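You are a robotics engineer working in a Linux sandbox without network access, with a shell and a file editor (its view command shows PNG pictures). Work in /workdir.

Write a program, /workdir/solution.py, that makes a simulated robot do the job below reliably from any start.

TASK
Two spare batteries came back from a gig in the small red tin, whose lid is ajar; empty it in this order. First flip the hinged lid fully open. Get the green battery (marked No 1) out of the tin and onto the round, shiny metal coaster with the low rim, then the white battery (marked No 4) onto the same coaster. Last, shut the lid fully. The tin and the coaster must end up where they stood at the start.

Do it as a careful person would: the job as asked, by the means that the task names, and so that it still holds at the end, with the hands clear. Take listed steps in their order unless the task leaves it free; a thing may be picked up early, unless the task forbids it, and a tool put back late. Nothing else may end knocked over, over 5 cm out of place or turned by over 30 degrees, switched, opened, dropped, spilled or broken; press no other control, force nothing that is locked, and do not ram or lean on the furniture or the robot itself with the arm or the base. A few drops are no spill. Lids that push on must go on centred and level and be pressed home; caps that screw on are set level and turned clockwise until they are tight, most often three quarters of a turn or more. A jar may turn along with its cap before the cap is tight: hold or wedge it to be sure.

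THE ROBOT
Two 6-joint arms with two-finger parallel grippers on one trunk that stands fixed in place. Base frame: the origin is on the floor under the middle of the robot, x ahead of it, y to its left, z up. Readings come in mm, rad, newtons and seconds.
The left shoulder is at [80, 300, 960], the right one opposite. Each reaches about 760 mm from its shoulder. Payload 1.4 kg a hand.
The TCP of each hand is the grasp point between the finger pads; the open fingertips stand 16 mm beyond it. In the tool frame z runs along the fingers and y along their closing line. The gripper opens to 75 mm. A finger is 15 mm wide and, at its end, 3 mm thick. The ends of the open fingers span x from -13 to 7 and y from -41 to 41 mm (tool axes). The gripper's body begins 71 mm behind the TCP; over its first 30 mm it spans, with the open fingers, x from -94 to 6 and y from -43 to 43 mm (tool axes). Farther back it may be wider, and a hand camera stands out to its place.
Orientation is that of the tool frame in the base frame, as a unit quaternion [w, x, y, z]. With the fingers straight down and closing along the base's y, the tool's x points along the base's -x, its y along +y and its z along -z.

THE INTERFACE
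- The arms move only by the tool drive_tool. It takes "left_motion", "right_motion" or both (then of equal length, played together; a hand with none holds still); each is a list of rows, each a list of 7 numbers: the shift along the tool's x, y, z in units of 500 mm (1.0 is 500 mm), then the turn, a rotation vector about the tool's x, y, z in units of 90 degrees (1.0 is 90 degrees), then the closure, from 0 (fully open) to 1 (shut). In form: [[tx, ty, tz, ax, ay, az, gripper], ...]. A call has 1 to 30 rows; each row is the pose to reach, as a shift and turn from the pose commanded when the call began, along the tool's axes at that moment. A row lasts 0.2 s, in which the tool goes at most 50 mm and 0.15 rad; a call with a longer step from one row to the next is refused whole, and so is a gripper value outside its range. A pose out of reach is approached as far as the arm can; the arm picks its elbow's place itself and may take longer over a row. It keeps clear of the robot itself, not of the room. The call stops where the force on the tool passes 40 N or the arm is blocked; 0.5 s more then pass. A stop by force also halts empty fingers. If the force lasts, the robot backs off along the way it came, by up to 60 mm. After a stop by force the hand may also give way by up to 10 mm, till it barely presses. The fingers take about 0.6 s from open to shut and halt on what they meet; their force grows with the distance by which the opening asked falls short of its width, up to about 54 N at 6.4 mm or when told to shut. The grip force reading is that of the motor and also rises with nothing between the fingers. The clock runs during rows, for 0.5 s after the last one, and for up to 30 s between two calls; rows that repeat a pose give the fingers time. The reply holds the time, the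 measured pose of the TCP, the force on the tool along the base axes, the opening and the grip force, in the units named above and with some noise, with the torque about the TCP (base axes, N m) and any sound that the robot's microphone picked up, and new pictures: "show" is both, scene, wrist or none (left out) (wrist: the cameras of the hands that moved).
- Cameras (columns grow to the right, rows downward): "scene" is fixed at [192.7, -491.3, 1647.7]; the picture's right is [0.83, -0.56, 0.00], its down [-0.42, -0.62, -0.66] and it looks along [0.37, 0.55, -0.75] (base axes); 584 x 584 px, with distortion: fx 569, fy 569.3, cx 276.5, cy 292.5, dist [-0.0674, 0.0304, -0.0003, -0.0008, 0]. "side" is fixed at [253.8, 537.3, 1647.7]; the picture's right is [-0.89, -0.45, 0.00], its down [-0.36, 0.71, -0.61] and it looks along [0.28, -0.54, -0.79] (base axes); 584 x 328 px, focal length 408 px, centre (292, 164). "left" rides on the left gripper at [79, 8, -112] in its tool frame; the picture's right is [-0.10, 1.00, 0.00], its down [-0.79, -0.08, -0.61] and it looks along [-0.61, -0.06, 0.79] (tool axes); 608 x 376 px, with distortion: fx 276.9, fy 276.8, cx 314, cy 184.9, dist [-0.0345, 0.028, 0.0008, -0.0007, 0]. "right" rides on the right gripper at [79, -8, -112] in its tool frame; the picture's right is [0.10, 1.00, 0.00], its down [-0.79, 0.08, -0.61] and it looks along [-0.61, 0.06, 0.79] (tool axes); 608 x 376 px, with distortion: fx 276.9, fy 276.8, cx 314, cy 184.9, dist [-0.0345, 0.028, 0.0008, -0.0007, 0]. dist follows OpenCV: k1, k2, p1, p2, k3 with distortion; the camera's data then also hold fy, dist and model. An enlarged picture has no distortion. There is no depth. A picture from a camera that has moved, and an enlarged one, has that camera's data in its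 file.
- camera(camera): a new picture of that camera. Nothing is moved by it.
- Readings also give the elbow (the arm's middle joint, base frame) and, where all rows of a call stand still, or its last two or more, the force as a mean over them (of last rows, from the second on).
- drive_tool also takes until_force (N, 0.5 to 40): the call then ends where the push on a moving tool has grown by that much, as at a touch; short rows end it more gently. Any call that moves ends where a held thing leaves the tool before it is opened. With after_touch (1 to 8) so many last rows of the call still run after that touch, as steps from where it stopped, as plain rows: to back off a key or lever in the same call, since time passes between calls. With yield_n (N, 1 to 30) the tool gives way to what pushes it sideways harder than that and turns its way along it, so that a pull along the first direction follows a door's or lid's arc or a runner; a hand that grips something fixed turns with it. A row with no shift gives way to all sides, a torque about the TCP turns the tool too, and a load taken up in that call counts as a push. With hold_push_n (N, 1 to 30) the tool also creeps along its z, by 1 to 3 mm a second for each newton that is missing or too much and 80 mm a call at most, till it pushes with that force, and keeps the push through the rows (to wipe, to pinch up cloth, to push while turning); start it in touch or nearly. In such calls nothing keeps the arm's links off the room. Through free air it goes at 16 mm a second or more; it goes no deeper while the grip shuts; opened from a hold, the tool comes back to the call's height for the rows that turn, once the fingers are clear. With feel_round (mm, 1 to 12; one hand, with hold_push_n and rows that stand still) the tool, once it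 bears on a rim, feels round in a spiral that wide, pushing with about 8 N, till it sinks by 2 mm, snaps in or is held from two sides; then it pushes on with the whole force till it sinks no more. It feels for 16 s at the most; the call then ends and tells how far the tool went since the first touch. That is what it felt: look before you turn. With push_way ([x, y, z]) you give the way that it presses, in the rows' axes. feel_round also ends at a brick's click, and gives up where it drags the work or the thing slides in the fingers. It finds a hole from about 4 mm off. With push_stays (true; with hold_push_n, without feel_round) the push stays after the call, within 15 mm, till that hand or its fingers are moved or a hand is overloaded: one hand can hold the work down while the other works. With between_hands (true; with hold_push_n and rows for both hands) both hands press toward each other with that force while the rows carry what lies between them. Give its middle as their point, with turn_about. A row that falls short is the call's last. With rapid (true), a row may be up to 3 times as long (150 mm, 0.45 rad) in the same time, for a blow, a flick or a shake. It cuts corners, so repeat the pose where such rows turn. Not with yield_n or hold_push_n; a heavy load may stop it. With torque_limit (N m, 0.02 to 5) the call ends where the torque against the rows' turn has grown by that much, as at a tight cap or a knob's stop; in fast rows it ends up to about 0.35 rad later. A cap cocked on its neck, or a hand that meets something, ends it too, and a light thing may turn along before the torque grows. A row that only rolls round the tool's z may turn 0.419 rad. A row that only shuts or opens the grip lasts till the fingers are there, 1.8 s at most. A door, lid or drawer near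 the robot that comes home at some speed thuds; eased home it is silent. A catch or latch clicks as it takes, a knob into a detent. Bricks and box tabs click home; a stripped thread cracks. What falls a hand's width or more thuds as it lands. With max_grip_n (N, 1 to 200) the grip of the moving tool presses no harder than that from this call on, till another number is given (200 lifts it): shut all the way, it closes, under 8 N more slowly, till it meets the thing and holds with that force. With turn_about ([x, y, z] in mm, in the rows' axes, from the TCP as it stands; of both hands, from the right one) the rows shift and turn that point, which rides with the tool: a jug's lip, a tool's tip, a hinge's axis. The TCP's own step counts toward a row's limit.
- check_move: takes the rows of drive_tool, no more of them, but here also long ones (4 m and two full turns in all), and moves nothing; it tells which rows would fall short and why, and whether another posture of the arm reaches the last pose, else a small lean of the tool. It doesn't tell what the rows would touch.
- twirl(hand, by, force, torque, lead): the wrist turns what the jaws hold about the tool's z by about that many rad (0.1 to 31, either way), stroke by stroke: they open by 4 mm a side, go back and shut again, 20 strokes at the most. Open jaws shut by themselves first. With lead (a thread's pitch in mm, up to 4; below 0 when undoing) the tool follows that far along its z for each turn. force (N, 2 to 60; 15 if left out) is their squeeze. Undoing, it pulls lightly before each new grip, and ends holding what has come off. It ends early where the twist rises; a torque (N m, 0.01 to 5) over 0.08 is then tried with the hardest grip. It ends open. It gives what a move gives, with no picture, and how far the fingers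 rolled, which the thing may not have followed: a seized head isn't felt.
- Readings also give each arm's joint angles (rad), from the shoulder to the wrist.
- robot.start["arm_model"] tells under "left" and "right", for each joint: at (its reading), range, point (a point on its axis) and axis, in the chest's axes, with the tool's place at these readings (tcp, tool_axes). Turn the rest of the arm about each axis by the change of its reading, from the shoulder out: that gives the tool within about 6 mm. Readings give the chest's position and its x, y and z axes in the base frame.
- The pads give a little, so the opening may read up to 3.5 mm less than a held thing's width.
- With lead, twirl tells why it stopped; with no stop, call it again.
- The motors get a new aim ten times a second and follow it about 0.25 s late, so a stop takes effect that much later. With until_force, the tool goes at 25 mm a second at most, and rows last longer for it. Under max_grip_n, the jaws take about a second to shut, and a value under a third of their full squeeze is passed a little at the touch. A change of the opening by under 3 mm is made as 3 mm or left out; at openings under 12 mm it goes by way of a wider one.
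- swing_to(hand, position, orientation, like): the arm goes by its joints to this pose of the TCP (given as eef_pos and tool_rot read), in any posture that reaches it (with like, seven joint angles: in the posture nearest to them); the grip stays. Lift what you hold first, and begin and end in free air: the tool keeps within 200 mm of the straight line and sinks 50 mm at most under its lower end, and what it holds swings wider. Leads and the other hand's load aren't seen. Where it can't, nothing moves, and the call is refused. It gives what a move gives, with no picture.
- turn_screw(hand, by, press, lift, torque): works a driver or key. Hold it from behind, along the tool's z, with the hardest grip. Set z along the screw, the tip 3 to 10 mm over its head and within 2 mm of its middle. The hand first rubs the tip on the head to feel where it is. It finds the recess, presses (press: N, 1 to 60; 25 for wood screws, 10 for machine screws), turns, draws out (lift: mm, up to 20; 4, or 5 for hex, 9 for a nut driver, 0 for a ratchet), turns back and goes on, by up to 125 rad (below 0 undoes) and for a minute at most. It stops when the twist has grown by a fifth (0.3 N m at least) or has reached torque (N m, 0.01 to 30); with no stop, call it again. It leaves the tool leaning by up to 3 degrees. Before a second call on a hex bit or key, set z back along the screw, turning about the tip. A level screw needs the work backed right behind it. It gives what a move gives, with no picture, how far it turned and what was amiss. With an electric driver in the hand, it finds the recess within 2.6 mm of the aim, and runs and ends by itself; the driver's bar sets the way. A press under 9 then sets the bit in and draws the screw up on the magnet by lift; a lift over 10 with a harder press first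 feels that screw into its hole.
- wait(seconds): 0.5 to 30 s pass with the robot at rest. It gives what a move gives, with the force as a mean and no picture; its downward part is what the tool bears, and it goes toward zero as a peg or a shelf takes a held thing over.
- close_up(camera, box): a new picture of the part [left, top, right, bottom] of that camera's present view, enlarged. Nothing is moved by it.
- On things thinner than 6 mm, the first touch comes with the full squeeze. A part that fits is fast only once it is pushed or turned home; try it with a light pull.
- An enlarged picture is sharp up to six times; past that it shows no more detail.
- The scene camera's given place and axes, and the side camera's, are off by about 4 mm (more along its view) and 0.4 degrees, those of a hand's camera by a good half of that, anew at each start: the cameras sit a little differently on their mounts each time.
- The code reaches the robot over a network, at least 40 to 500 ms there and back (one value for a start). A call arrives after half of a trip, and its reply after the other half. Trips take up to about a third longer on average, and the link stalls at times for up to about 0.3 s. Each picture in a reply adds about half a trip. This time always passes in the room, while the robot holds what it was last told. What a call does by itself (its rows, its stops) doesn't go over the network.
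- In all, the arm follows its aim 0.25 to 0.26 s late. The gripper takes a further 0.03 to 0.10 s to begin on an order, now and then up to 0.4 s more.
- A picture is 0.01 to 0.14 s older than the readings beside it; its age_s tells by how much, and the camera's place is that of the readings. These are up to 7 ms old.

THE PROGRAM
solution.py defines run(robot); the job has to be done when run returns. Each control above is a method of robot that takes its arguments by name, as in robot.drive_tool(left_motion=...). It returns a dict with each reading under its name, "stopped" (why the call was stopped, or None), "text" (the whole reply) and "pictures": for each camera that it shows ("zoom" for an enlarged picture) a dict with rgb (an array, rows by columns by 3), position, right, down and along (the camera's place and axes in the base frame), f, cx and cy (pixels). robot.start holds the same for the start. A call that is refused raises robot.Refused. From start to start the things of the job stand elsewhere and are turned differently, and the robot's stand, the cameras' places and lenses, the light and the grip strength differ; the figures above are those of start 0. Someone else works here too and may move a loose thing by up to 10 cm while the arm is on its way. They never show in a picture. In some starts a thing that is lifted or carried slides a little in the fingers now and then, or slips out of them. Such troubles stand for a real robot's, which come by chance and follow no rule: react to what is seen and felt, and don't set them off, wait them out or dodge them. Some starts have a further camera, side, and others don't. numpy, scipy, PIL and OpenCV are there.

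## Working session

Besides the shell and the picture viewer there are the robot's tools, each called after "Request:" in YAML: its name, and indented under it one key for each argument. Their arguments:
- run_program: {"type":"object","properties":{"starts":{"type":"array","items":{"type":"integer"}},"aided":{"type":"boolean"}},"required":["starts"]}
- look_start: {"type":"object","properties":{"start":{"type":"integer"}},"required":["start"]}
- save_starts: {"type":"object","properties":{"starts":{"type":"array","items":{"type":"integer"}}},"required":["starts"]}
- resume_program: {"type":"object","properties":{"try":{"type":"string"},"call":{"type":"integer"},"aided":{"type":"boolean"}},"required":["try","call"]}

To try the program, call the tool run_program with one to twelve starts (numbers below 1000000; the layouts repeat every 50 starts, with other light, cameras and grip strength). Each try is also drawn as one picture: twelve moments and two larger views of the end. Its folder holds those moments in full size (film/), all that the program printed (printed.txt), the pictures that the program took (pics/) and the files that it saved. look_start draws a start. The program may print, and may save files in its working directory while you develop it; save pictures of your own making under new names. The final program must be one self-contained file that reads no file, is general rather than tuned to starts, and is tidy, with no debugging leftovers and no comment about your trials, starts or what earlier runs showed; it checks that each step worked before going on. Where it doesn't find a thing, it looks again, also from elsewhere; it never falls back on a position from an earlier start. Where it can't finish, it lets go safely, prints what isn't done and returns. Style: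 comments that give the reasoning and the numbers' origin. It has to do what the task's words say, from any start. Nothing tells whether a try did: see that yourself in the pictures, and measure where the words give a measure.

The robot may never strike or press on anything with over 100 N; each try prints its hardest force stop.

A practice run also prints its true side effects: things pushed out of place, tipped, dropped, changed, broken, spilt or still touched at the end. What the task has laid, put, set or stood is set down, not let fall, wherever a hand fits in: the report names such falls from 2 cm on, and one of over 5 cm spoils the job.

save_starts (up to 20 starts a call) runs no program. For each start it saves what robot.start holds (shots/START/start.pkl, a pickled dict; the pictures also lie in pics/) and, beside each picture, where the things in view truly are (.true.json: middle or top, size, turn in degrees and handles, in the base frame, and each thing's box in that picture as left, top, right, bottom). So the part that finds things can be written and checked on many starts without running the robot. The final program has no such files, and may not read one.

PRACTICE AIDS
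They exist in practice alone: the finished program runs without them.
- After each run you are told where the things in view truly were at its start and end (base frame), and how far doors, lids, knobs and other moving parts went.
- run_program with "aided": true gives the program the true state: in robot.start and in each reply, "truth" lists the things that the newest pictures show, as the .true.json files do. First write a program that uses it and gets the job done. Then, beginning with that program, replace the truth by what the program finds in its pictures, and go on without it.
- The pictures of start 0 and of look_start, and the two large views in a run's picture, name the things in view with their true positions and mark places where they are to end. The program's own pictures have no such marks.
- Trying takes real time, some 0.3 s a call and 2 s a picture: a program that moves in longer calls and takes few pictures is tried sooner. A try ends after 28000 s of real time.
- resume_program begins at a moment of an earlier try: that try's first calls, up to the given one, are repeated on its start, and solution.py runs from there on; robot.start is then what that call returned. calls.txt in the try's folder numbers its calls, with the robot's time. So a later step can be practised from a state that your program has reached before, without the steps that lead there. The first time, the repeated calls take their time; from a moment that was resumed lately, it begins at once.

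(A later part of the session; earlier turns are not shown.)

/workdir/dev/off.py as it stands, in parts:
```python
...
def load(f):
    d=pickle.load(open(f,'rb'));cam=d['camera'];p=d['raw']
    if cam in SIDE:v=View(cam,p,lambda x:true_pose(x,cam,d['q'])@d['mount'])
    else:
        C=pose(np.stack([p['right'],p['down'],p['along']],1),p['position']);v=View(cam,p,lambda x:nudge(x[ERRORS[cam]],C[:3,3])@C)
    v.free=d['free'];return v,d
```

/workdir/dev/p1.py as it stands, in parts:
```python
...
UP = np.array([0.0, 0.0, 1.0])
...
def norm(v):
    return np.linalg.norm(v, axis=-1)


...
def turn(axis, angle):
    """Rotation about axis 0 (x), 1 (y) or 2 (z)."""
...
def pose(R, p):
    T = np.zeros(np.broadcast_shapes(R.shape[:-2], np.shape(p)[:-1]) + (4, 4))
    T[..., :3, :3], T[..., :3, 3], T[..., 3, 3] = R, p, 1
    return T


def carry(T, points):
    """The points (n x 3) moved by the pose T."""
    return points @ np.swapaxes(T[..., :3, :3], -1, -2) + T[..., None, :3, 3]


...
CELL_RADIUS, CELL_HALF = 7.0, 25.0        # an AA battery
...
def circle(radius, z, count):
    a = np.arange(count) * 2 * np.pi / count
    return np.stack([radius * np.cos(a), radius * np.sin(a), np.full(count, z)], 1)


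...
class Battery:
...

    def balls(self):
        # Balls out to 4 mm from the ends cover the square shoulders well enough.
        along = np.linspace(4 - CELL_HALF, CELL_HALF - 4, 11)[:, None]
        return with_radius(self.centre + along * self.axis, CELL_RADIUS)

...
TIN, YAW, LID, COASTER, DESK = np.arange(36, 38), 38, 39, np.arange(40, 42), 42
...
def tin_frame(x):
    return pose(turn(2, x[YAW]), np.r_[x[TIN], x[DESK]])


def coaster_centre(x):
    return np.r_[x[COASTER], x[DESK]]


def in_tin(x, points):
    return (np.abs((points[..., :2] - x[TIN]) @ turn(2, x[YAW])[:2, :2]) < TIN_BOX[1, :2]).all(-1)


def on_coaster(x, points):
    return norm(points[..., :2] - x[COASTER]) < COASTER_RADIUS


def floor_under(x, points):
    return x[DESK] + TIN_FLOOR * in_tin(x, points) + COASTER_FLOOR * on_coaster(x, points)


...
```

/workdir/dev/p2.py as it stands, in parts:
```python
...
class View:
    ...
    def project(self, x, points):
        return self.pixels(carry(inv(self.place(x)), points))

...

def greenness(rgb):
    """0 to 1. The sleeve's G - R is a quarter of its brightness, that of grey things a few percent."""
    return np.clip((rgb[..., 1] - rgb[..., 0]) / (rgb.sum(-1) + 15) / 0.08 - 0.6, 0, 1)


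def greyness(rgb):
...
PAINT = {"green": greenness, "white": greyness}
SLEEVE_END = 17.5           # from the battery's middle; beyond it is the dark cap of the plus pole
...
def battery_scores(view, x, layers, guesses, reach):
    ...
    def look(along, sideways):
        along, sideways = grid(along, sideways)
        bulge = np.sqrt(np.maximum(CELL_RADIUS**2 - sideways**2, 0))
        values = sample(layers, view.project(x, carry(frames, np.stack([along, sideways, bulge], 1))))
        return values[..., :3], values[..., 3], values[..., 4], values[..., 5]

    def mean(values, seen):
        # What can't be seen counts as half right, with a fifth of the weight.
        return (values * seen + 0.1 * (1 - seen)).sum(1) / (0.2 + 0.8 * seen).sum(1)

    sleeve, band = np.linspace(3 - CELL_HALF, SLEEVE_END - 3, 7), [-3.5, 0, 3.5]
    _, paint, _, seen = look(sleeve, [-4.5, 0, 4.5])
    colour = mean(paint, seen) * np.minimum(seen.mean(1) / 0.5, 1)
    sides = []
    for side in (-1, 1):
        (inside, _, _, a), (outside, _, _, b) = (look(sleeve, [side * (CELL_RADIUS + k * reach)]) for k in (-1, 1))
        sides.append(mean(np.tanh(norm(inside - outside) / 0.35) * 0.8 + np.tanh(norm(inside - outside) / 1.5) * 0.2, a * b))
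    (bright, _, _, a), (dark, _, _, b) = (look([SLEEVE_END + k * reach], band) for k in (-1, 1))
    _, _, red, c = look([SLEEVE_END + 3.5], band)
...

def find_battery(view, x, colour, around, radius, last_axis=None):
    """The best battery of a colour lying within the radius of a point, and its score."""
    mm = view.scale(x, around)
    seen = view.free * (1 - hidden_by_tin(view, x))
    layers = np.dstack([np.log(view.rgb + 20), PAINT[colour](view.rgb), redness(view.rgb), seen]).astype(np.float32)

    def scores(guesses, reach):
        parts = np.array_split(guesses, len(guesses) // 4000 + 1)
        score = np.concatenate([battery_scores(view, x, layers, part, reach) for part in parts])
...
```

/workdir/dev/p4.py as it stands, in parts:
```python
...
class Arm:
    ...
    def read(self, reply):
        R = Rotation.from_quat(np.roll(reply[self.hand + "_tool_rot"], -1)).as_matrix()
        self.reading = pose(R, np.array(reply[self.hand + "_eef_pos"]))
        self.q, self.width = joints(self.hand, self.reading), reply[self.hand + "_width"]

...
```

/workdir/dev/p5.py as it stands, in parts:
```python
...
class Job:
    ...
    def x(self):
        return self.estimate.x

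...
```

```bash
cd /workdir/dev; cat p3.py p4.py
```

```text
# ----------------------------------------------------------------------------- planning
# Planners return true poses. Costs are in rough units: 1 is a slight drawback, 10 a risk.

def joints_for(x, hand, T):
    """The joint readings at which the tool really is at T."""
    error = x[ERRORS[hand]]
    return joints(hand, inv(nudge(error[6:], arm_base(hand))) @ T) - error[:6]


def lifted(hand, q, height):
    """The tool raised by the shoulder alone: always in reach, and near the desk it is straight up."""
    out = norm((forward(hand, q)[..., :3, 3] - arm_base(hand))[..., :2]) - SHOULDER_OUT
    return q - (height / out)[..., None] * np.eye(6)[1]


def bearing(hand, point):
    x, y = point[:2] - arm_base(hand)[:2]
    return np.arctan2(y, x)


def box_skin(box, step):
    """Points on a box's faces; a box thinner than a third of the step gets one layer."""
    axes = [np.linspace(a, b, int(np.ceil((b - a) / step)) + 1) if b - a > step / 3 else [(a + b) / 2]
            for a, b in box.T]
    points = np.stack(grid(*axes), 1)
    return points[np.any([np.isin(points[:, i], (axis[0], axis[-1])) for i, axis in enumerate(axes)], 0)]


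TIN_WALLS = np.array([p for p in box_skin(TIN_BOX, 5.0) if (np.abs(p[:2]) == TIN_BOX[1, :2]).any()])
LID_SKIN = np.vstack([box_skin(box, 5.0) for box in LID_BOXES])
RIM_RADIUS = (COASTER_RADIUS - COASTER_INNER) / 2
RIM_BALLS = with_radius(circle(COASTER_RADIUS - RIM_RADIUS, COASTER_RIM - RIM_RADIUS, 72), RIM_RADIUS)


def lid_balls(x, angle):
    return with_radius(carry(tin_frame(x) @ lid_frame(angle), LID_SKIN), 0.6)


def obstacles(x, batteries=(), with_lid=True):
    """The things of the job as balls."""
    balls = [with_radius(carry(tin_frame(x), TIN_WALLS), 0.5), RIM_BALLS + np.r_[coaster_centre(x), 0]]
    return np.vstack(balls + [lid_balls(x, x[LID])] * with_lid + [battery.balls() for battery in batteries])


def headroom(x, T, balls):
    """How high the lowest of some balls that ride on the tool is above what lies under it."""
    points = carry(T, balls[:, :3])
    return (points[..., 2] - balls[:, 3] - floor_under(x, points)).min(-1)


def gap(hand, width, T, balls, held=None):
    """Least distance from the hand, and the battery that it holds, to the balls."""
    points = ((balls[:, :3] - T[..., None, :3, 3]) @ T[..., :3, :3]).astype(np.float32)
    distance = hand_distance(hand, width, points)
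    if held:
        distance = np.minimum(distance, held.distance(points))
    return (distance - balls[:, 3]).min(-1)


def clearance(x, hand, width, T, balls, held=None):
    outline = np.vstack([finger_outline(width), bulk_outline(hand)] + ([held.balls()] if held else []))
    return np.minimum(gap(hand, width, T, balls, held), headroom(x, T, outline))


def squeeze(room, scale):
    """The cost of having only this much room: 10 at none, and not allowed below that."""
    return np.where(room >= 0, 10 * np.exp(-np.maximum(room, 0) / scale), np.inf)


def strain(x, hand, T):
    """The cost of nearing a joint's limit, which leaves no room to correct the pose."""
    q = joints_for(x, hand, T)
    return 0.5 * squeeze(np.minimum(q - JOINT_LOW, JOINT_HIGH - q).min(-1), 0.12)


def cheapest(cost, slow_cost, most=600):
    """The least total and its index. The slow part is only worked out where it can matter."""
    order = np.argsort(cost)[:most]
    best = np.inf, 0
    for k in range(0, len(order), 40):
        index = order[k:k + 40]
        if cost[index[0]] >= best[0]:
            break
        total = cost[index] + slow_cost(index)
        best = min(best, (total.min(), index[total.argmin()]))
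    return best


def fill_in(hand, via, step):
    """Joint angles along straight lines through the via points, one for each row of a move."""
    path = []
    for a, b in zip(via, via[1:]):
        T = forward(hand, np.linspace(a, b, 9))
        parts = inv(T[:-1]) @ T[1:]
        # 0.11 rad a row leaves room for corrections under the limit of 0.15.
        count = int(8 * max(norm(parts[:, :3, 3]).max() / step, norm(to_rotvec(parts[:, :3, :3])).max() / 0.11)) + 1
        path += list(np.linspace(a, b, count + 1)[1:])


def plan_route(x, hand, start, end, width, balls, held, room):
    """Via points for the lowest way that keeps `room` mm clear, or as much as its ends have."""
    best = -np.inf, None
    for rise, fall in sorted(itertools.product((0, 15, 35, 70, 120), repeat=2), key=sum):
        via = [start, lifted(hand, start, rise), lifted(hand, end, fall), end]
        T = true_pose(x, hand, np.vstack([start, fill_in(hand, via, 10.0)]))
        free = clearance(x, hand, width, T, balls, held)
        need = np.minimum(*(free[k] - 1 + 0.25 * norm(T[:, :3, 3] - T[k, :3, 3]) for k in (0, -1)))
        best = max(best, ((free - np.minimum(need, room)).min(), via), key=lambda way: way[0])
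        if best[0] >= 0:
            break
    return best[1]


def plan_look(x, hand, q, target, balls, room):
    """A pose from which the hand's camera sees the target well, past the fingers and the lid."""
    heading, lean, roll, distance = grid(deg(np.arange(-40, 41, 20)), deg(np.arange(0, 81, 10)),
                                         deg(np.arange(-100, 101, 25)), [190, 230, 280, 350, 420])
    R = attitude(bearing(hand, target) + heading, lean, roll)
    mount = camera_mount(hand)
    # 18 degrees above the picture's middle: the fingers fill its lower half.
    sight = R @ (mount[:3, :3] @ [0, -np.sin(deg(18)), np.cos(deg(18))])
    eye = target - distance[:, None] * sight
    T = pose(R, eye - R @ mount[:3, 3])
    hidden = hits_box(tin_frame(x) @ lid_frame(x[LID]), LID_BOXES[0] * 1.2, target, -sight) & (x[LID] > deg(60))
    cost = (strain(x, hand, T) + 8 * (1 + sight[:, 2]) + distance / 80 + 10 * hidden
            + 0.4 * np.abs(joints_for(x, hand, T) - q).sum(1)
            + 0.1 * np.maximum(T[:, 0, 3] - target[0], 0))       # things stand at the back of the desk
    total, k = cheapest(cost + squeeze(headroom(x, T, finger_outline(FULL_WIDTH)) - room, 5),
                        lambda i: squeeze(clearance(x, hand, FULL_WIDTH, T[i], balls) - room, 5))
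    return total, T[k]


def finger_skin():
    """Points on the last 40 mm of the shut fingers."""
    z, across, side = grid(np.arange(16, -25, -2.5), np.linspace(0, 1, 6), [-1, 1])
    flare, thick = np.interp(z, FINGER_Z, FINGER_FLARE), np.interp(z, FINGER_Z, FINGER_THICK)
    return np.stack([FINGER_EDGE + across * (flare - FINGER_EDGE), side * thick, z], 1)


def plan_stroke(x, hand, batteries, goal, beyond):
    """Poses that turn the lid to the goal angle with the shut fingers, and `beyond` mm further.

    The hand keeps its attitude while its tip follows one spot of the lid round the hinge.
    It comes and goes along its own axis: being tapered, the fingers touch nothing that way.
    """
    way = np.sign(goal - x[LID])                   # opening pushes from inside, shutting from outside
    angles = np.linspace(x[LID], goal, 2 + int(abs(goal - x[LID]) / deg(13)))
    lids = tin_frame(x) @ lid_frame(angles)
    # The spots lie at least 12 mm inside the lid's edges, so that the tip can't slip off.
    heading, lean, roll, along, lever = grid(deg(np.arange(-45, 46, 15)), deg(np.arange(10, 81, 10)),
                                             deg(np.arange(-100, 101, 25)), [-34, -17, 0, 17, 34], [44, 52])
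    R = attitude(bearing(hand, x[TIN]) + heading, lean, roll)
    T = pose(R, carry(lids, np.stack([along, -lever, 0 * lever], 1)) - R @ FINGERTIP)
    keep = np.isfinite(strain(x, hand, T[[0, -1]]).max(0)) & (headroom(x, T[[0, -1]], bulk_outline(hand)).min(0) > 0)
    T, along, lever = T[:, keep], along[keep], lever[keep]

    # Back each pose off along the lid's normal till the fingers just touch the lid.
    depth = np.zeros(T.shape[:2])
    for k, lid in enumerate(lids):
        skin = carry(inv(lid) @ T[k], finger_skin())
        for low, high in LID_BOXES:
            over = ((skin[..., :2] > low[:2] - 1.2) & (skin[..., :2] < high[:2] + 1.2)).all(-1)
            face = low[2] if way > 0 else high[2]
            depth[k] = np.maximum(depth[k], (over * way * (skin[..., 2] - face)).max(-1))
    push = way * lids[:, None, :3, 2]
    T = shifted(T, -depth[..., None] * push)
    stand_off = 4.0
    near = shifted(T, -stand_off * push)
    back = [pose(np.eye(3), [0, 0, -k]) for k in (15, 30, 50)]
    coming, going = ([near[k]] + [near[k] @ shift for shift in back] for k in (0, -1))
    path = np.array([*coming[::-1], *T[:-1], shifted(T[-1], beyond * push[-1]), *going])
    fixed = obstacles(x, batteries, with_lid=False)

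    def slow_cost(i):
        # Standing off should open a like gap; where it doesn't, the touch is a glancing one.
        loose = np.min([gap(hand, 0, near[k, i], lid_balls(x, angles[k])) for k in (0, len(angles) // 2, -1)], 0)
        outside = np.minimum(*(gap(hand, 0, path[k, i], lid_balls(x, angles[k])) for k in (0, -1)))
        free = gap(hand, 0, path[[1, 2, 3, 4, 5, -6, -5], :][:, i], fixed).min(0)
        return squeeze(loose - 1, 2) + squeeze(free - 1, 3) + squeeze(outside - 6, 5)

    cost = (strain(x, hand, path).max(0) + squeeze(headroom(x, path, bulk_outline(hand)).min(0), 6)
            + 0.15 * depth.max(0) + 0.15 * depth[-1] + np.abs(along) / 40 + 60 / lever)
    total, k = cheapest(cost, slow_cost)
    return total, path[:, k] if np.isfinite(total) else None


PAD = np.array([0.0, 0.0, 10.0])        # the middle of the fingers' contact with a lying battery
RELEASE_WIDTH = 21.0
HOVER = 30.0                            # clears the tin's wall by 12 mm


def grip(lean, offset):
    """The tool's pose in a battery's frame (x along it, away from the hand), fingertips on the floor.

    The battery's middle sticks out by `offset` beyond the fingers, which adds to the reach.
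    """
    R = attitude(0.0, lean)
    return pose(R, [-offset - R[0] @ PAD, 0, -CELL_RADIUS - R[2] @ [FINGER_EDGE, 0, FINGERTIP[2]]])


def held_by(grip_pose):
    return Battery(np.zeros(3), np.eye(3)[0]).moved(inv(grip_pose))


# (cost, pose): upright grips leave the camera most room and view, central ones hold best.
GRIPS = [(abs(lean - 30) / 25 + offset / 12, grip(deg(lean), offset))
         for lean in (15, 25, 35, 45, 52, 58) for offset in (0, 9, 16)]


def descent(x, hand, T):
    """The poses that the tool passes on its way down to T."""
    return true_pose(x, hand, np.array([lifted(hand, joints_for(x, hand, T), rise) for rise in (0, 8, 18, HOVER)]))


def plan_pick(x, hand, grip_pose, battery, others):
    """The cost, tool pose and opening for taking a battery with a given grip."""
    # A hand that is a little askew still works: closing turns the battery into line.
    end, skew, width = grid([-1, 1], deg([0, -7, 7, -14, 14, -22, 22]), [20.0, 24.0, 32.0])
    axis = end[:, None] * battery.axis
    pad = (grip_pose[:3, :3] @ PAD + grip_pose[:3, 3])[0]
    R = turn(2, np.arctan2(axis[:, 1], axis[:, 0]) + skew)
    T = pose(R, battery.centre + pad * (axis - R[:, :, 0])) @ grip_pose
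    fixed = obstacles(x)

    def slow_cost(i):
        way, opening = descent(x, hand, T[i]), width[i, None]
        cost = squeeze(gap(hand, opening, way, fixed).min(0), 3) + squeeze(gap(hand, opening, T[i], battery.balls()), 1.5)
        for other in others:        # a neighbour rolls aside, so the finger may count on 3 mm of its place
            cost += squeeze(gap(hand, opening, T[i], other.balls()) + 3, 1.5)
        return cost

    total, k = cheapest(strain(x, hand, T) + squeeze(headroom(x, T, bulk_outline(hand)), 4) + 8 * np.abs(skew), slow_cost)
    return total, T[k], width[k]


def plan_release(x, hand, grip_pose, spots, spot_cost, others):
    """The cost and tool pose for laying a held battery on one of the spots (battery frames).

    The hand can twist about the battery and tip it a little, which lets it lie flatter and
    reach some 70 mm farther. The battery then drops the last few mm, at a cost.
    """
    k, twist, slope, extra = grid(np.arange(len(spots)), deg([0, -15, 15, -30, 30, -45, 45, -60, 60, -72, 72]),
                                  deg([0, -6, 6, 12]), [0, 4])
    T = spots[k] @ pose(turn(1, slope) @ turn(0, twist), np.zeros(3)) @ grip_pose
    keep = np.isfinite(strain(x, hand, T) + spot_cost[k])
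    T, k, twist, extra = T[keep], k[keep], twist[keep], extra[keep]
    held = held_by(grip_pose)
    tips = with_radius(finger_slices(RELEASE_WIDTH)[:, -2:].reshape(-1, 3), 0.0)
    fall = extra - headroom(x, T, np.vstack([tips, held.balls()[[0, -1]]]))
    T = shifted(T, fall[:, None] * UP)
    fixed = obstacles(x)

    def slow_cost(i):
        cost = squeeze(gap(hand, RELEASE_WIDTH, descent(x, hand, T[i]), fixed, held).min(0), 3)
        for other in others:
            cost += squeeze(gap(hand, RELEASE_WIDTH, T[i], other.balls(), held) + 2, 2.5)
        return cost

    cost = (spot_cost[k] + strain(x, hand, T) + squeeze(headroom(x, T, bulk_outline(hand)), 4)
            + 0.35 * fall + 2 * np.abs(twist) + np.where(fall > 17, np.inf, 0))
    total, best = cheapest(cost, slow_cost, most=1500)
    return total, T[best] if np.isfinite(total) else None


def coaster_spots(x, hand, first):
    """Places on the coaster and their costs. The first battery goes to one side, to leave room."""
    yaw, along, across = grid(bearing(hand, x[COASTER]) + deg(np.arange(-72, 73, 12)), [0, -4, -8],
                              [-12, 12] if first else [0, -7, 7, -12, 12, -18, 18])
    R = turn(2, yaw)
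    places = coaster_centre(x) + (COASTER_FLOOR + CELL_RADIUS) * UP + R[:, :, 0] * along[:, None] + R[:, :, 1] * across[:, None]
    to_rim = COASTER_INNER - np.hypot(CELL_HALF - along, np.abs(across) + CELL_RADIUS - 1)
    return pose(R, places), squeeze(to_rim, 3)


def relay_spots(x, taker):
    """Places on the bare mat between the tin and the coaster from which the other hand can take over."""
    ahead, aside, yaw = grid(np.arange(-100, 41, 25), np.arange(-75, 76, 25), deg(np.arange(-45, 46, 15)))
    places = (x[TIN] + x[COASTER]) / 2 + np.stack([ahead, aside], 1)
    spots = pose(turn(2, yaw), np.column_stack([places, np.full(len(yaw), x[DESK] + CELL_RADIUS)]))
    from_tin, from_coaster = norm(places - x[TIN]), norm(places - x[COASTER])
    # Not nearer to the desk's front edge than the tin stands, which is known to be on the mat.
    allowed = (from_tin > 100) & (from_coaster > 85) & (places[:, 0] > min(x[TIN][0], x[COASTER][0]) - 45)
    takeover = strain(x, taker, spots @ grip(deg(52), 16))
    return spots, np.where(allowed, 2 * takeover + (from_tin + from_coaster) / 150, np.inf)


def plan_carry(x, battery, others):
    """The hand, grip and relay flag for the cheapest way to bring a battery to the coaster.

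    One hand does it if it can. Else one lays the battery on the mat for the other.
    """
    first = not any(on_coaster(x, other.centre) for other in others)
    picks = [(cost + plan_pick(x, hand, grip_pose, battery, others)[0], hand, grip_pose)
             for hand in SIDE for cost, grip_pose in GRIPS]
    best = np.inf, None
    for relay in (False, True):
        # A relay costs as much as a second pick and a release at full stretch.
        extra = 22.0 * relay
        for cost, hand, grip_pose in sorted(picks, key=lambda pick: pick[0]):
            taker = min(SIDE, key=lambda h: norm(x[COASTER] - arm_base(h)[:2]))
            if cost + extra + 1.5 >= best[0] or relay and (hand == taker or battery.centre[2] == x[DESK] + CELL_RADIUS):
                continue
            spots = relay_spots(x, taker) if relay else coaster_spots(x, hand, first)
            total = cost + extra + plan_release(x, hand, grip_pose, *spots, others)[0]
            best = min(best, (total, (hand, grip_pose, relay)), key=lambda plan: plan[0])
    return best

# ------------------------------------------------------------------------------ one arm

# How far friction keeps each moving joint behind its command, as fitted to the readings.
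PLAY = deg([0.17, 0.75, 0.4, 0.2, 0.4, 0.25])
FAST, SLOW = 30.0, 5.0                      # mm a row: in free air, and near things


class Arm:
    """Moves one arm through joint readings, keeping track of the pose it was told to take."""

    def __init__(self, robot, hand):
        self.robot, self.hand = robot, hand
        self.mount = camera_mount(hand)
        self.closure, self.held = 0.0, None
        self.read(robot.start)
        self.command = self.reading
        # Parked over the place where it starts, which is known to be free, and 130 mm above the desk.
        place = self.reading[:3, 3]
        self.home = joints(hand, pose(attitude(bearing(hand, place), deg(25)), [place[0] + 30, place[1], 1060]))

    def read(self, reply):
        R = Rotation.from_quat(np.roll(reply[self.hand + "_tool_rot"], -1)).as_matrix()
        self.reading = pose(R, np.array(reply[self.hand + "_eef_pos"]))
        self.q, self.width = joints(self.hand, self.reading), reply[self.hand + "_width"]

    def play(self, commands, **options):
        """Run one row for each commanded pose. Returns why the arm stopped early, if it did."""
        for first in range(0, len(commands), 25):       # 25 rows stay under half a turn
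            part = np.array(commands[first:first + 25])
            steps = inv(self.command) @ part
            rows = np.column_stack([steps[:, :3, 3] / 500, to_rotvec(steps[:, :3, :3]) / (np.pi / 2),
                                    np.full(len(part), self.closure)])
            reply = self.robot.drive_tool(**{self.hand + "_motion": rows.tolist()}, **options)
            self.read(reply)
            self.command = self.reading if reply["stopped"] else part[-1]      # a stop resets it
            if reply["stopped"]:
                return reply["stopped"]
        return None

    def anchor(self):
        """Rows only ever shift the last command; an absolute move makes it known exactly."""
        quaternion = np.roll(Rotation.from_matrix(self.command[:3, :3]).as_quat(), 1)
        self.read(self.robot.swing_to(hand=self.hand, position=self.command[:3, 3].tolist(),
                                      orientation=quaternion.tolist()))

    def follow(self, via, step):
        """Go through the via points, leading each joint by as much as friction holds it back."""
        told = joints(self.hand, self.command)
        lead = np.clip(told - self.q, -deg(1.5), deg(1.5))
        path, last = [told], self.q
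        for q in fill_in(self.hand, [self.q, *via], step):
            # A joint at rest keeps the lead that was measured; one that moves takes up its play.
            lead = lead + np.minimum(np.abs(q - last) / PLAY, 1) * (np.sign(q - last) * PLAY - lead)
            # Asked for more than the joints can do, the arm would lose track of its command.
            path.append(np.clip(q + lead, JOINT_LOW - 0.04, JOINT_HIGH + 0.04))
            last = q
        path = [told, *fill_in(self.hand, path, 1.4 * step)]
        # Ease into the end, so that the arm has come to rest when it is read.
        ending = [path[-1] + rest * (path[-2] - path[-1]) for rest in (0.4, 0.1, 0, 0)]
        stopped = self.play(forward(self.hand, np.array(path[1:-1] + ending)))
        if stopped:
            raise Mishap(f"the {self.hand} arm {stopped}")

    def miss(self, q):
        """What is still lacking from the tool's place to that of the readings q."""
        return forward(self.hand, q)[:3, 3] - self.reading[:3, 3]

    def settle(self, q):
        """Correct to 1.2 mm sideways. The shoulder sticks and slips, so height gets 3 mm."""
        for _ in range(3):
            if norm(self.miss(q) / [1.2, 1.2, 3.0]) > 1:
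                self.follow([q], SLOW)

    def set_opening(self, width, **options):
        self.closure = 1 - width / FULL_WIDTH
        self.play([self.command] * 2, **options)

    def rise_to_home(self):
        """The hands may start below the desk's edge, so straight up comes first."""
        start = self.command
        heights = np.arange(0, 1000 - start[2, 3], 20.0)
        self.play([shifted(start, height * UP) for height in heights])
        self.follow([self.home], FAST)
        self.anchor()
```

```bash
cd /workdir/dev; cat p5.py dbg.py r1.py off.py t_b.py t_carry.py mk.sh; ls ../runs; ls ../runs/008*
```

```text
# ------------------------------------------------------------------------------ the job

class Job:
    def __init__(self, robot):
        self.robot = robot
        self.arms = {hand: Arm(robot, hand) for hand in SIDE}
        self.fixed_cameras = [camera for camera in ("scene", "side") if camera in robot.start["pictures"]]
        self.estimate = Estimate.initial()
        self.batteries = {}
        self.lid_guesses = [LID_AJAR]

    @property
    def x(self):
        return self.estimate.x

    def obstacles(self):
        return obstacles(self.x, self.batteries.values())

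    def middle(self, thing):
        return np.r_[self.x[TIN], self.x[DESK] + 25] if thing == "tin" else coaster_centre(self.x) + COASTER_RIM * UP

    # ---- moving

    def travel(self, arm, q, room=15.0):
        """Move through free air. The other arm gets out of the way first."""
        for other in self.arms.values():
            if other is not arm:
                self.park(other)
        self.route(arm, q, room)

    def route(self, arm, q, room):
        via = plan_route(self.x, arm.hand, arm.q, q, max(arm.width, 0), self.obstacles(), arm.held, room)
        arm.follow(via[1:], FAST)

    def park(self, arm):
        if norm(arm.miss(arm.home)) > 25:
            self.route(arm, arm.home, 25.0)

    # ---- looking

    def view(self, camera, picture):
        if camera in self.fixed_cameras:
            given = pose(np.stack([picture[axis] for axis in ("right", "down", "along")], 1), picture["position"])
            return View(camera, picture, lambda x: nudge(x[ERRORS[camera]], given[:3, 3]) @ given)
        arm = self.arms[camera]
        q, mount = arm.q, arm.mount
        view = View(camera, picture, lambda x: true_pose(x, camera, q) @ mount)
        parts = [*finger_slices(arm.width).reshape(2, -1, 3), corners(*BODY)]
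        if arm.held:
            parts.append((arm.held.balls()[[0, -1], None, :3] + corners([-8] * 3, [8] * 3)).reshape(-1, 3))
        for part in parts:
            view.hide(carry(inv(mount), part), 2.0)
        return view

    def picture(self, camera):
        return self.view(camera, self.robot.camera(camera=camera)["pictures"][camera])

    def close_up(self, camera, point, radius):
        """An enlarged picture of what lies within the radius of a point."""
        whole = self.view(camera, self.robot.start["pictures"][camera])      # only for its geometry
        size = np.array(whole.free.shape[::-1])
        half = size * np.clip(radius * whole.scale(self.x, point) / size[1], 1 / 12, 1 / 2)
        centre = np.clip(whole.project(self.x, point[None])[0], half, size - half)
        box = [int(edge) for edge in (*(centre - half), *(centre + half))]
        return self.view(camera, self.robot.close_up(camera=camera, box=box)["pictures"]["zoom"])

    def fit(self, thing, view, prior, any_yaw=False):
        if view.camera in SIDE:
            prior = prior.loosened(ERRORS[view.camera], ARM_DRIFT)
        if thing == "coaster":
            fitted, quality = fit_coaster(view, prior)
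        else:
            yaws = prior.x[YAW] + deg(np.arange(0, 360, 15) if any_yaw else [0])
            fitted, quality = fit_tin(view, prior, yaws, self.lid_guesses)
        return fitted, quality, prior.surprise(fitted)

    def adopt(self, fitted):
        self.estimate = fitted

    def confirm(self, thing, camera, least=0.55):
        """Refine the estimate with a close-up. False if the thing is not where it was."""
        self.last_view = self.close_up(camera, self.middle(thing), 75)
        fitted, quality, surprise = self.fit(thing, self.last_view, self.estimate)
        if quality < least or surprise > 6:
            return False
        self.adopt(fitted)
        if thing == "tin":
            self.lid_guesses = [self.x[LID]]
        return True

    def overviews(self):
        """Pictures to search in: the fixed cameras' first, then the hands' from over the desk."""
        for arm in self.arms.values():
            self.park(arm)
        for camera in self.fixed_cameras:
            yield self.picture(camera)
        for ahead, hand in itertools.product((540, 660), SIDE):
            self.go_look(self.arms[hand], np.array([ahead, 60 * SIDE[hand], self.x[DESK]]), 110)
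            yield self.picture(hand)

    def search(self, thing):
        index, candidates = (TIN, tin_candidates) if thing == "tin" else (COASTER, coaster_candidates)
        unknown = self.estimate.loosened(index, [100, 100])
        if thing == "tin":
            unknown = unknown.loosened([YAW, LID], [1, 1])
        for view in self.overviews():
            for _, place in candidates(view, self.x):
                close = self.close_up(view.camera, np.r_[place, self.x[DESK] + 15], 90)
                fitted, quality, _ = self.fit(thing, close, unknown.with_values(index, place), any_yaw=True)
                if quality > 0.7:
                    return self.adopt(fitted)
        raise Failed(f"the {thing} was not found")

    def go_look(self, arm, target, room):
        cost, T = plan_look(self.x, arm.hand, arm.q, target, self.obstacles(), room)
        if np.isfinite(cost):
            arm.closure = 0.0
            self.travel(arm, joints_for(self.x, arm.hand, T), room)

    def inspect(self, thing, arm):
        """Measure a thing with a hand's camera, searching for it if it has been moved."""
        for _ in range(3):
            # Till the arm's error is known, the hand may be 25 mm from where it seems to be.
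            unsure = np.trace(self.estimate.P[np.ix_(ERRORS[arm.hand], ERRORS[arm.hand])][3:6, 3:6]) > deg(3)**2
            self.go_look(arm, self.middle(thing), 45 if unsure else 20)
            if self.confirm(thing, arm.hand, 0.7):
                return
            self.search(thing)
        raise Failed(f"the {thing} could not be measured")

    def survey(self):
        for hand, arm in self.arms.items():
            views = [self.view(hand, self.robot.start["pictures"][hand])]
            arm.rise_to_home()
            views.append(self.picture(hand))
            arm.mount = calibrate_mount(hand, views)
        for thing in ("tin", "coaster"):
            self.search(thing)
            for camera in self.fixed_cameras:
                self.confirm(thing, camera, 0.7)
        return True

    def home_in(self, arm, goal, thing):
        """Take the hand to goal(), a true pose that moves with the estimate, and correct it by sight."""
        self.travel(arm, joints_for(self.x, arm.hand, goal()))
        for _ in range(3):
            if not self.confirm(thing, arm.hand):
                raise Mishap(f"the {thing} is not where it was")
            q = joints_for(self.x, arm.hand, goal())
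            off = norm(arm.miss(q)[:2])
            arm.settle(q, 1.5)
            if off < 2.5:
                break

    # ---- the lid

    def swing_lid(self, goal, beyond):
        """True once the lid is seen at the goal angle; otherwise it gets a push toward it."""
        plans = {hand: plan_stroke(self.x, hand, self.batteries.values(), goal, beyond)[0] for hand in SIDE}
        arm = self.arms[min(plans, key=plans.get)]
        self.inspect("tin", arm)
        if abs(self.x[LID] - goal) < deg(3):
            return True
        cost, path = plan_stroke(self.x, arm.hand, self.batteries.values(), goal, beyond)
        if not np.isfinite(cost):
            raise Mishap("there is no way to push the lid")
        path = inv(tin_frame(self.x)) @ path
        arm.set_opening(0.0, max_grip_n=10)
        self.home_in(arm, lambda: tin_frame(self.x) @ path[0], "tin")
        via = joints_for(self.x, arm.hand, tin_frame(self.x) @ path)
        self.lid_guesses = np.linspace(self.x[LID], goal, 5)
        self.estimate = self.estimate.loosened([*TIN, YAW, LID], [3, 3, deg(3), 1])
        arm.follow(via[1:4], SLOW)
        arm.settle(via[3], 1.5)
        arm.follow(via[4:-4], SLOW)
        self.estimate = self.estimate.with_values(LID, goal)
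        arm.follow(via[-4:], SLOW)
        return False

# ---------------- development only
import pickle,time
np.set_printoptions(suppress=True,linewidth=200,precision=1)
_n=[0]
def _draw(view,x,name,extra=()):
    im=np.clip(view.rgb,0,255).astype(np.uint8)[...,::-1].copy();im[view.free==0]//=2
    for outl in(tin_outline,coaster_outline):
        px,_=outl(view,x)
        for u,v in px(x):cv2.circle(im,(int(u*8),int(v*8)),6,(0,255,0),-1,cv2.LINE_AA,3)
    for u,v in extra:cv2.circle(im,(int(u*8),int(v*8)),8,(255,0,255),-1,cv2.LINE_AA,3)
    _n[0]+=1;cv2.imwrite(f'd{_n[0]:02d}_{name}.jpg',im)
def _save(job,view,tag,**kw):
    d=dict(camera=view.camera,raw=view.raw,free=view.free,x=job.estimate.x,P=job.estimate.P,lids=job.lid_guesses,tag=tag,
           batteries={k:(b.centre,b.axis) for k,b in job.batteries.items()},truth=getattr(job.robot,'_truth',None),**kw)
    if view.camera in SIDE:a=job.arms[view.camera];d.update(q=a.q,mount=a.mount,width=a.width,held=a.held and (a.held.centre,a.held.axis))
    pickle.dump(d,open(f'v{_n[0]:02d}.pkl','wb'))
_vi=View.__init__
def _vinit(self,camera,picture,place):_vi(self,camera,picture,place);self.raw=picture
View.__init__=_vinit
_fit=Job.fit
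def _f(self,thing,view,prior,any_yaw=False):
    t=time.time();r=_fit(self,thing,view,prior,any_yaw);x=r[0].x
    _draw(view,x,thing+'_'+view.camera);_save(self,view,thing,prior=(prior.x,prior.P),any_yaw=any_yaw,fitted=(x,r[0].P))
    print(f'  [{_n[0]}] fit {thing} {view.camera} q {r[1]:.2f} s {r[2]:.1f} tin {x[TIN]} yaw {np.degrees(x[YAW])%360-360:.1f} lid {np.degrees(x[LID]):.1f} co {x[COASTER]} desk {x[DESK]:.1f} {time.time()-t:.1f}s')
    return r
Job.fit=_f
_fo=Arm.follow
def _follow(self,via,step):
    try:_fo(self,via,step)
    finally:print(f'    {self.hand} to {forward(self.hand,via[-1])[:3,3]} miss {self.miss(via[-1])} w {self.width} t {self.t} F {self.F}')
Arm.follow=_follow
_rd=Arm.read
def _read(self,reply):
    _rd(self,reply);self.t=reply['t'];self.F=reply[self.hand+'_force']
    if 'reach' in reply['text'] or 'short' in reply['text'] or reply['stopped'] or 'sound' in reply['text'].lower():print('TEXT',reply['text'][:260].replace('\n',' | '))
Arm.read=_read
def run(robot):
    job=Job(robot);job.survey()
    for h,a in job.arms.items():print(h,'mount',(inv(camera_mount(h))@a.mount)[:3,3])
    for goal,b in((LID_STOP,1.5),(0,3)):
        for k in range(3):
            print('lid',goal,k)
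            if job.swing_lid(goal,b):break
        if goal:
            for a in job.arms.values():job.inspect('tin',a);job.inspect('coaster',a)
    for a in job.arms.values():job.park(a)
# offline helpers
import pickle,json,glob,time,sys,os
for f in('p1','p2','p3'):exec(open(f'/workdir/dev/{f}.py').read())
np.set_printoptions(suppress=True,linewidth=200,precision=1)
def load(f):
    d=pickle.load(open(f,'rb'));cam=d['camera'];p=d['raw']
    if cam in SIDE:v=View(cam,p,lambda x:true_pose(x,cam,d['q'])@d['mount'])
    else:
        C=pose(np.stack([p['right'],p['down'],p['along']],1),p['position']);v=View(cam,p,lambda x:nudge(x[ERRORS[cam]],C[:3,3])@C)
    v.free=d['free'];return v,d
exec(open('off.py').read())
for n in('09','10','12','14','15'):
    v,d=load(f'../runs/008_start0/v{n}.pkl');x=d['fitted'][0]
    for c in PAINT:
        t=time.time();b,s=find_battery(v,x,c,np.r_[x[TIN],940],50)
        print(n,c,round(s,2),b and b.centre[:2]-x[TIN],b and np.degrees(np.arctan2(b.axis[1],b.axis[0])).round(),round(time.time()-t,1))
__name__='x';exec(open('t_plan.py').read())
def gname(g):
    k=[i for i,(c,p) in enumerate(GRIPS) if p is g][0];return ((15,25,35,45,52,58)[k//3],(0,9,16)[k%3])
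def describe(x,b,oth):
    t=time.time();c,p=plan_carry(x,b,oth)
    if p is None:return 'NONE',None
    h,g,rel=p;pc,T,w=plan_pick(x,h,g,b,oth);first=not any(on_coaster(x,o.centre) for o in oth)
    sp=relay_spots(x,'right' if h=='left' else 'left') if rel else coaster_spots(x,h,first)
    rc,U=plan_release(x,h,g,*sp,oth);nb=held_by(g).moved(U);B=U@inv(g)
    fall=nb.centre[2]-floor_under(x,nb.centre)-7;nb.centre[2]-=fall;nb.axis=unit(nb.axis*[1,1,0])
    o=f'{h[0]} {gname(g)} w{w:.0f} pick {pc:.1f} rel {rc:.1f} tw {np.degrees(np.arcsin(B[2,1])):.0f} fall {fall:.0f} {time.time()-t:.1f}s'
    if rel:
        o2,nb2=describe(x,nb,oth);return o+f' RELAY {nb.centre[:2]} -> '+o2,nb2
    return o,nb
for s in map(int,sys.argv[1:]) if sys.argv[1:] else range(50):
    x,(g,w)=state(s,115)
    o,ng=describe(x,g,[w]);o2=describe(x,w,[ng])[0] if ng else ''
    print(s,x[TIN].round(),x[COASTER],'|',o,'||',o2,flush=True)
#!/bin/bash
cd /workdir/dev; cat p1.py p2.py p3.py p4.py p5.py "$@" > ../solution.py; python3 -m py_compile ../solution.py && echo built; rm -rf ../__pycache__
004_start0
005_start21
006_start17
006_start21
007_start17
008_start0
009_start0
009_start17
009_start21
010_start0
010_start21
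calls.txt
d01_tin_scene.jpg
d02_tin_scene.jpg
d03_tin_side.jpg
d04_coaster_scene.jpg
d05_coaster_scene.jpg
d06_coaster_side.jpg
d07_tin_left.jpg
d08_tin_left.jpg
d09_tin_left.jpg
d10_tin_left.jpg
d11_coaster_left.jpg
d12_tin_right.jpg
d13_coaster_right.jpg
d14_tin_left.jpg
d15_tin_left.jpg
d16_tin_left.jpg
film
film.png
pics
printed.txt
solution.py
v01.pkl
v02.pkl
v03.pkl
v04.pkl
v05.pkl
v06.pkl
v07.pkl
v08.pkl
v09.pkl
v10.pkl
v11.pkl
v12.pkl
v13.pkl
v14.pkl
v15.pkl
v16.pkl
```

View /workdir/start0/pics/000_scene.png

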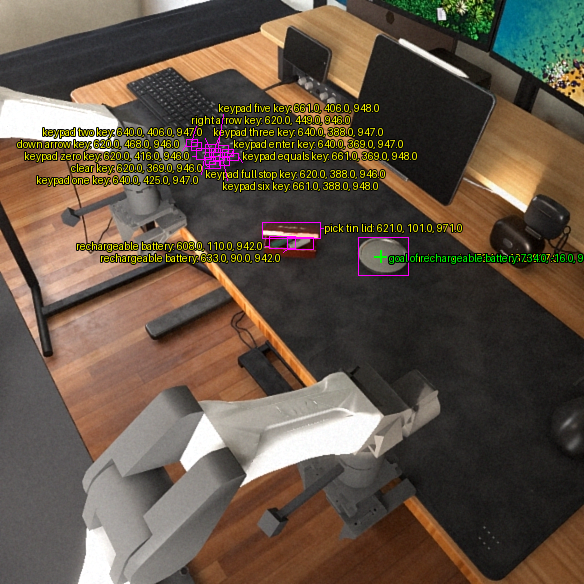

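```bash
cd /workdir/dev; cat > t_v.py <<'E'
exec(open('off.py').read())
ims=[]
for n in('09','10','12','14','15'):
    v,d=load(f'../runs/008_start0/v{n}.pkl');x=d['fitted'][0]
    im=np.ascontiguousarray(d['raw']['rgb'][...,::-1]).copy()
    for c in PAINT:
        b,s=find_battery(v,x,c,np.r_[x[TIN],940],50)
        if b is None:continue
        uv=v.project(x,b.centre+np.array([-25,17.5,25])[:,None]*b.axis)
        for p,col in zip(uv,[(255,0,0),(0,255,255),(0,0,255)]):cv2.circle(im,tuple(int(k) for k in p),2,col,-1)
        print(n,c,round(s,2),b.centre[:2]-x[TIN])
    ims.append(im)
ims.append(ims[0]*0)
cv2.imwrite('/tmp/o.png',np.vstack([np.hstack(ims[i:i+2]) for i in(0,2,4)]))
E
python3 t_v.py; cat t_plan.py | head -20
```

```text
09 green 0.87 [-20.   12.4]
09 white 0.86 [11.3 -8.6]
10 green 0.86 [-20.  12.]
10 white 0.85 [11.3 -8.5]
12 green 0.85 [-13.4  12.5]
12 white 0.9 [11.1 -8.4]
14 green 0.78 [-13.4  10.9]
14 white 0.83 [11.  -8.3]
15 green 0.29 [6.2 4.2]
15 white 0.67 [12.1 -8.4]
import pickle,json,glob,time,sys
for f in('p1','p2','p3'):exec(open(f+'.py').read())
np.set_printoptions(suppress=True,linewidth=200,precision=1)
def truth(s):
    th=[t for f in glob.glob(f'../shots/{s}/pics/*.true.json') for t in json.load(open(f))['things']]
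    return np.array([t for t in th if 'tin lid' in t['name']][0]['pivot'][:2])-[20.6,24.5],np.array([t for t in th if 'coaster' in t['name']][0]['centre'][:2])
def state(s,lid):
    tin,co=truth(s);x=Estimate.initial().x;x[TIN]=tin;x[COASTER]=co;x[YAW]=deg(-40);x[LID]=deg(lid)
    b=[Battery(np.r_[tin+d,942],np.array([1.,0,0])) for d in([-12,10],[13,-10])]
    return x,b
def att(h,T):
    z=T[:3,2];hd=np.arctan2(z[1],z[0]);ln=np.arccos(-z[2]);S=attitude(hd,ln).T@T[:3,:3]
    return np.degrees([hd-bearing(h,T[:3,3]),ln,np.arctan2(S[1,0],S[0,0])])
if __name__=='__main__':
  seen=set()
  for s in range(50):
    tin=tuple(truth(s)[0].round(-1))
    if tin in seen:continue
    seen.add(tin);print(s,tin)
    for l0,l1 in((29.6,115),(115,0)):
```

View /tmp/o.png

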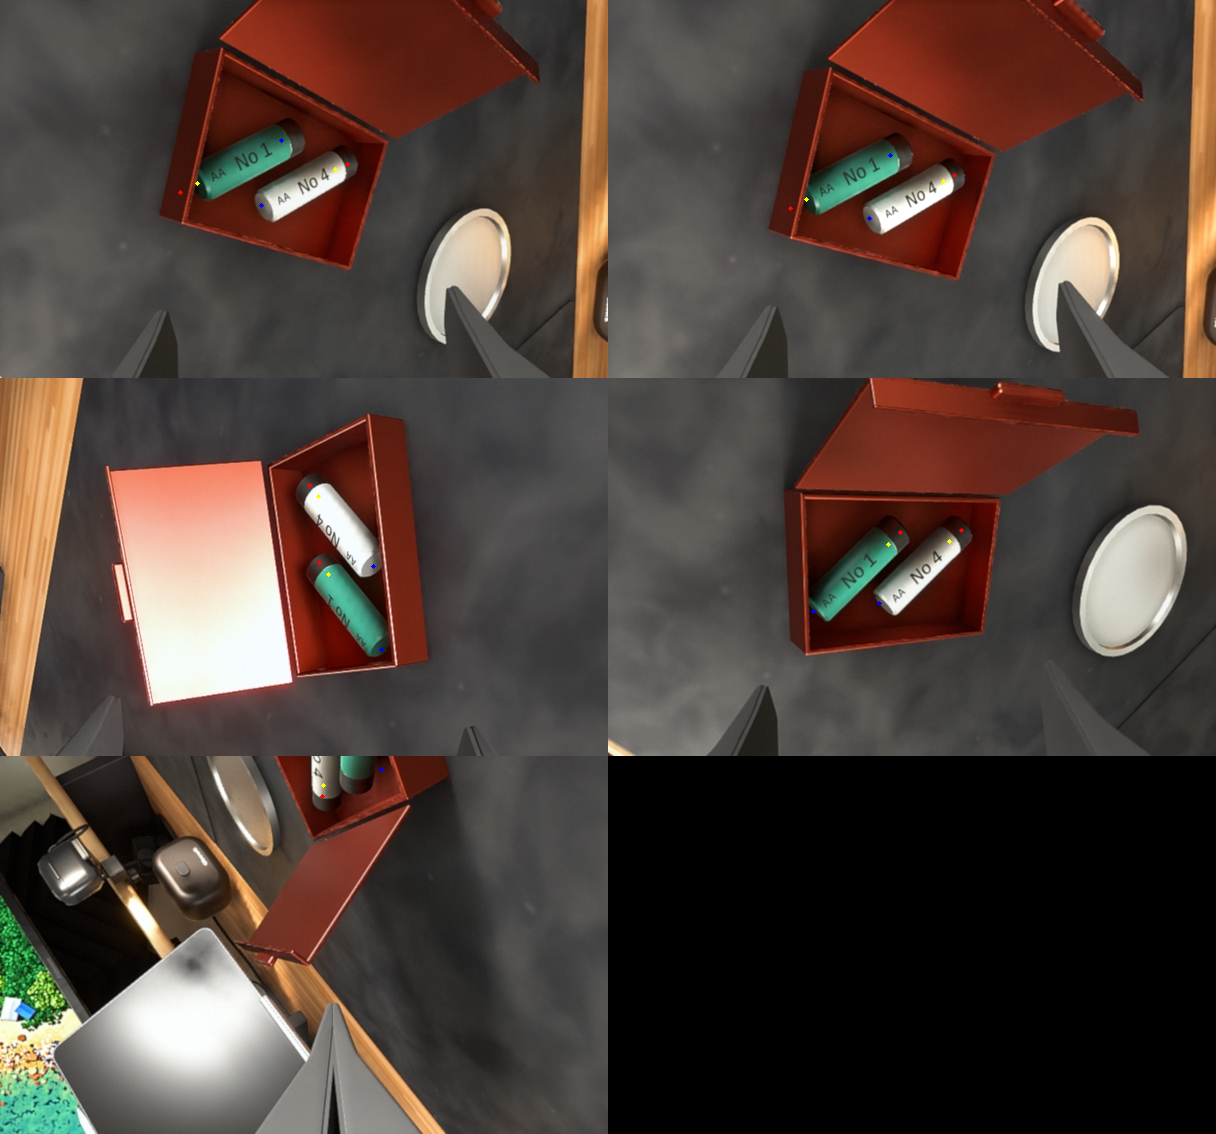

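```bash
cd /workdir/dev; python3 - <<'E'
s=open('p1.py').read()
s=s.replace('''    def balls(self):
        # Balls out''','''    def frame(self):
        """For a battery that lies flat: x along it, z up."""
        return pose(turn(2, np.arctan2(self.axis[1], self.axis[0])), self.centre)

    def balls(self):
        # Balls out''')
s=s.replace('''def floor_under(x, points):''','''def place_of(x, point):
    return "tin" if in_tin(x, point) else "coaster" if on_coaster(x, point) else "mat"


def floor_under(x, points):''')
s=s.replace('''def in_tin(x, points):''','''def frame_of(x, place):
    """The frame that whatever lies in the tin, on the coaster or on the mat moves along with."""
    if place == "tin":
        return tin_frame(x)
    return pose(np.eye(3), coaster_centre(x) if place == "coaster" else x[DESK] * UP)


def in_tin(x, points):''')
open('p1.py','w').write(s)
s=open('p2.py').read()
a=s.index("    sleeve, band = np.linspace(3");b=s.index("def find_battery")
s=s[:a]+'''    def edge(along, side):
        (inside, _, _, a), (outside, _, _, b) = (look(along, [side * (CELL_RADIUS + k * reach)]) for k in (-1, 1))
        step = norm(inside - outside)
        return mean(0.8 * np.tanh(step / 0.35) + 0.2 * np.tanh(step / 1.5), a * b)

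    sleeve, band = np.linspace(3 - CELL_HALF, SLEEVE_END - 3, 7), [-3.5, 0, 3.5]
    _, paint, _, seen = look(sleeve, [-4.5, 0, 4.5])
    colour = mean(paint, seen) * np.minimum(seen.mean(1) / 0.5, 1)
    sides = [edge(sleeve, side) for side in (-1, 1)]
    (bright, _, _, a), (dark, _, _, b) = (look([SLEEVE_END + k * reach], band) for k in (-1, 1))
    _, _, red, c = look([SLEEVE_END + 3.5], band)
    cap = mean(np.tanh(np.maximum((bright - dark)[..., 1], 0) / 0.6) * (1 - 0.7 * red * c), a * b)
    # The sides go on along the cap but not past the bare end, which tells the two ends apart.
    ends = sum(edge([SLEEVE_END + 3.5], side) - edge([-CELL_HALF - 3.5], side) for side in (-1, 1))
    tips = carry(frames, np.array([[CELL_HALF - 2, 0, 0], [2 - CELL_HALF, 0, 0]]))
    through_wall = in_tin(x, tips[:, 0]) != in_tin(x, tips[:, 1])
    return colour * (0.25 * np.minimum(*sides) + 0.15 * sum(sides) + 0.35 * cap + 0.08 * ends) - 0.15 * through_wall


'''+s[b:]
s=s.replace("\n\n\n\ndef greenness","\n\n\ndef greenness")
open('p2.py','w').write(s)
E
python3 t_v.py
```

```text
09 green 0.79 [-13.3  12.2]
09 white 0.89 [10.9 -8.2]
10 green 0.79 [-13.3  11.9]
10 white 0.88 [10.9 -8.3]
12 green 0.82 [-13.   12.9]
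12 white 0.87 [11.3 -7.9]
14 green 0.75 [-13.6  11. ]
14 white 0.86 [11.6 -8.2]
15 green 0.29 [6.2 4.2]
15 white 0.63 [12.  -8.2]
```

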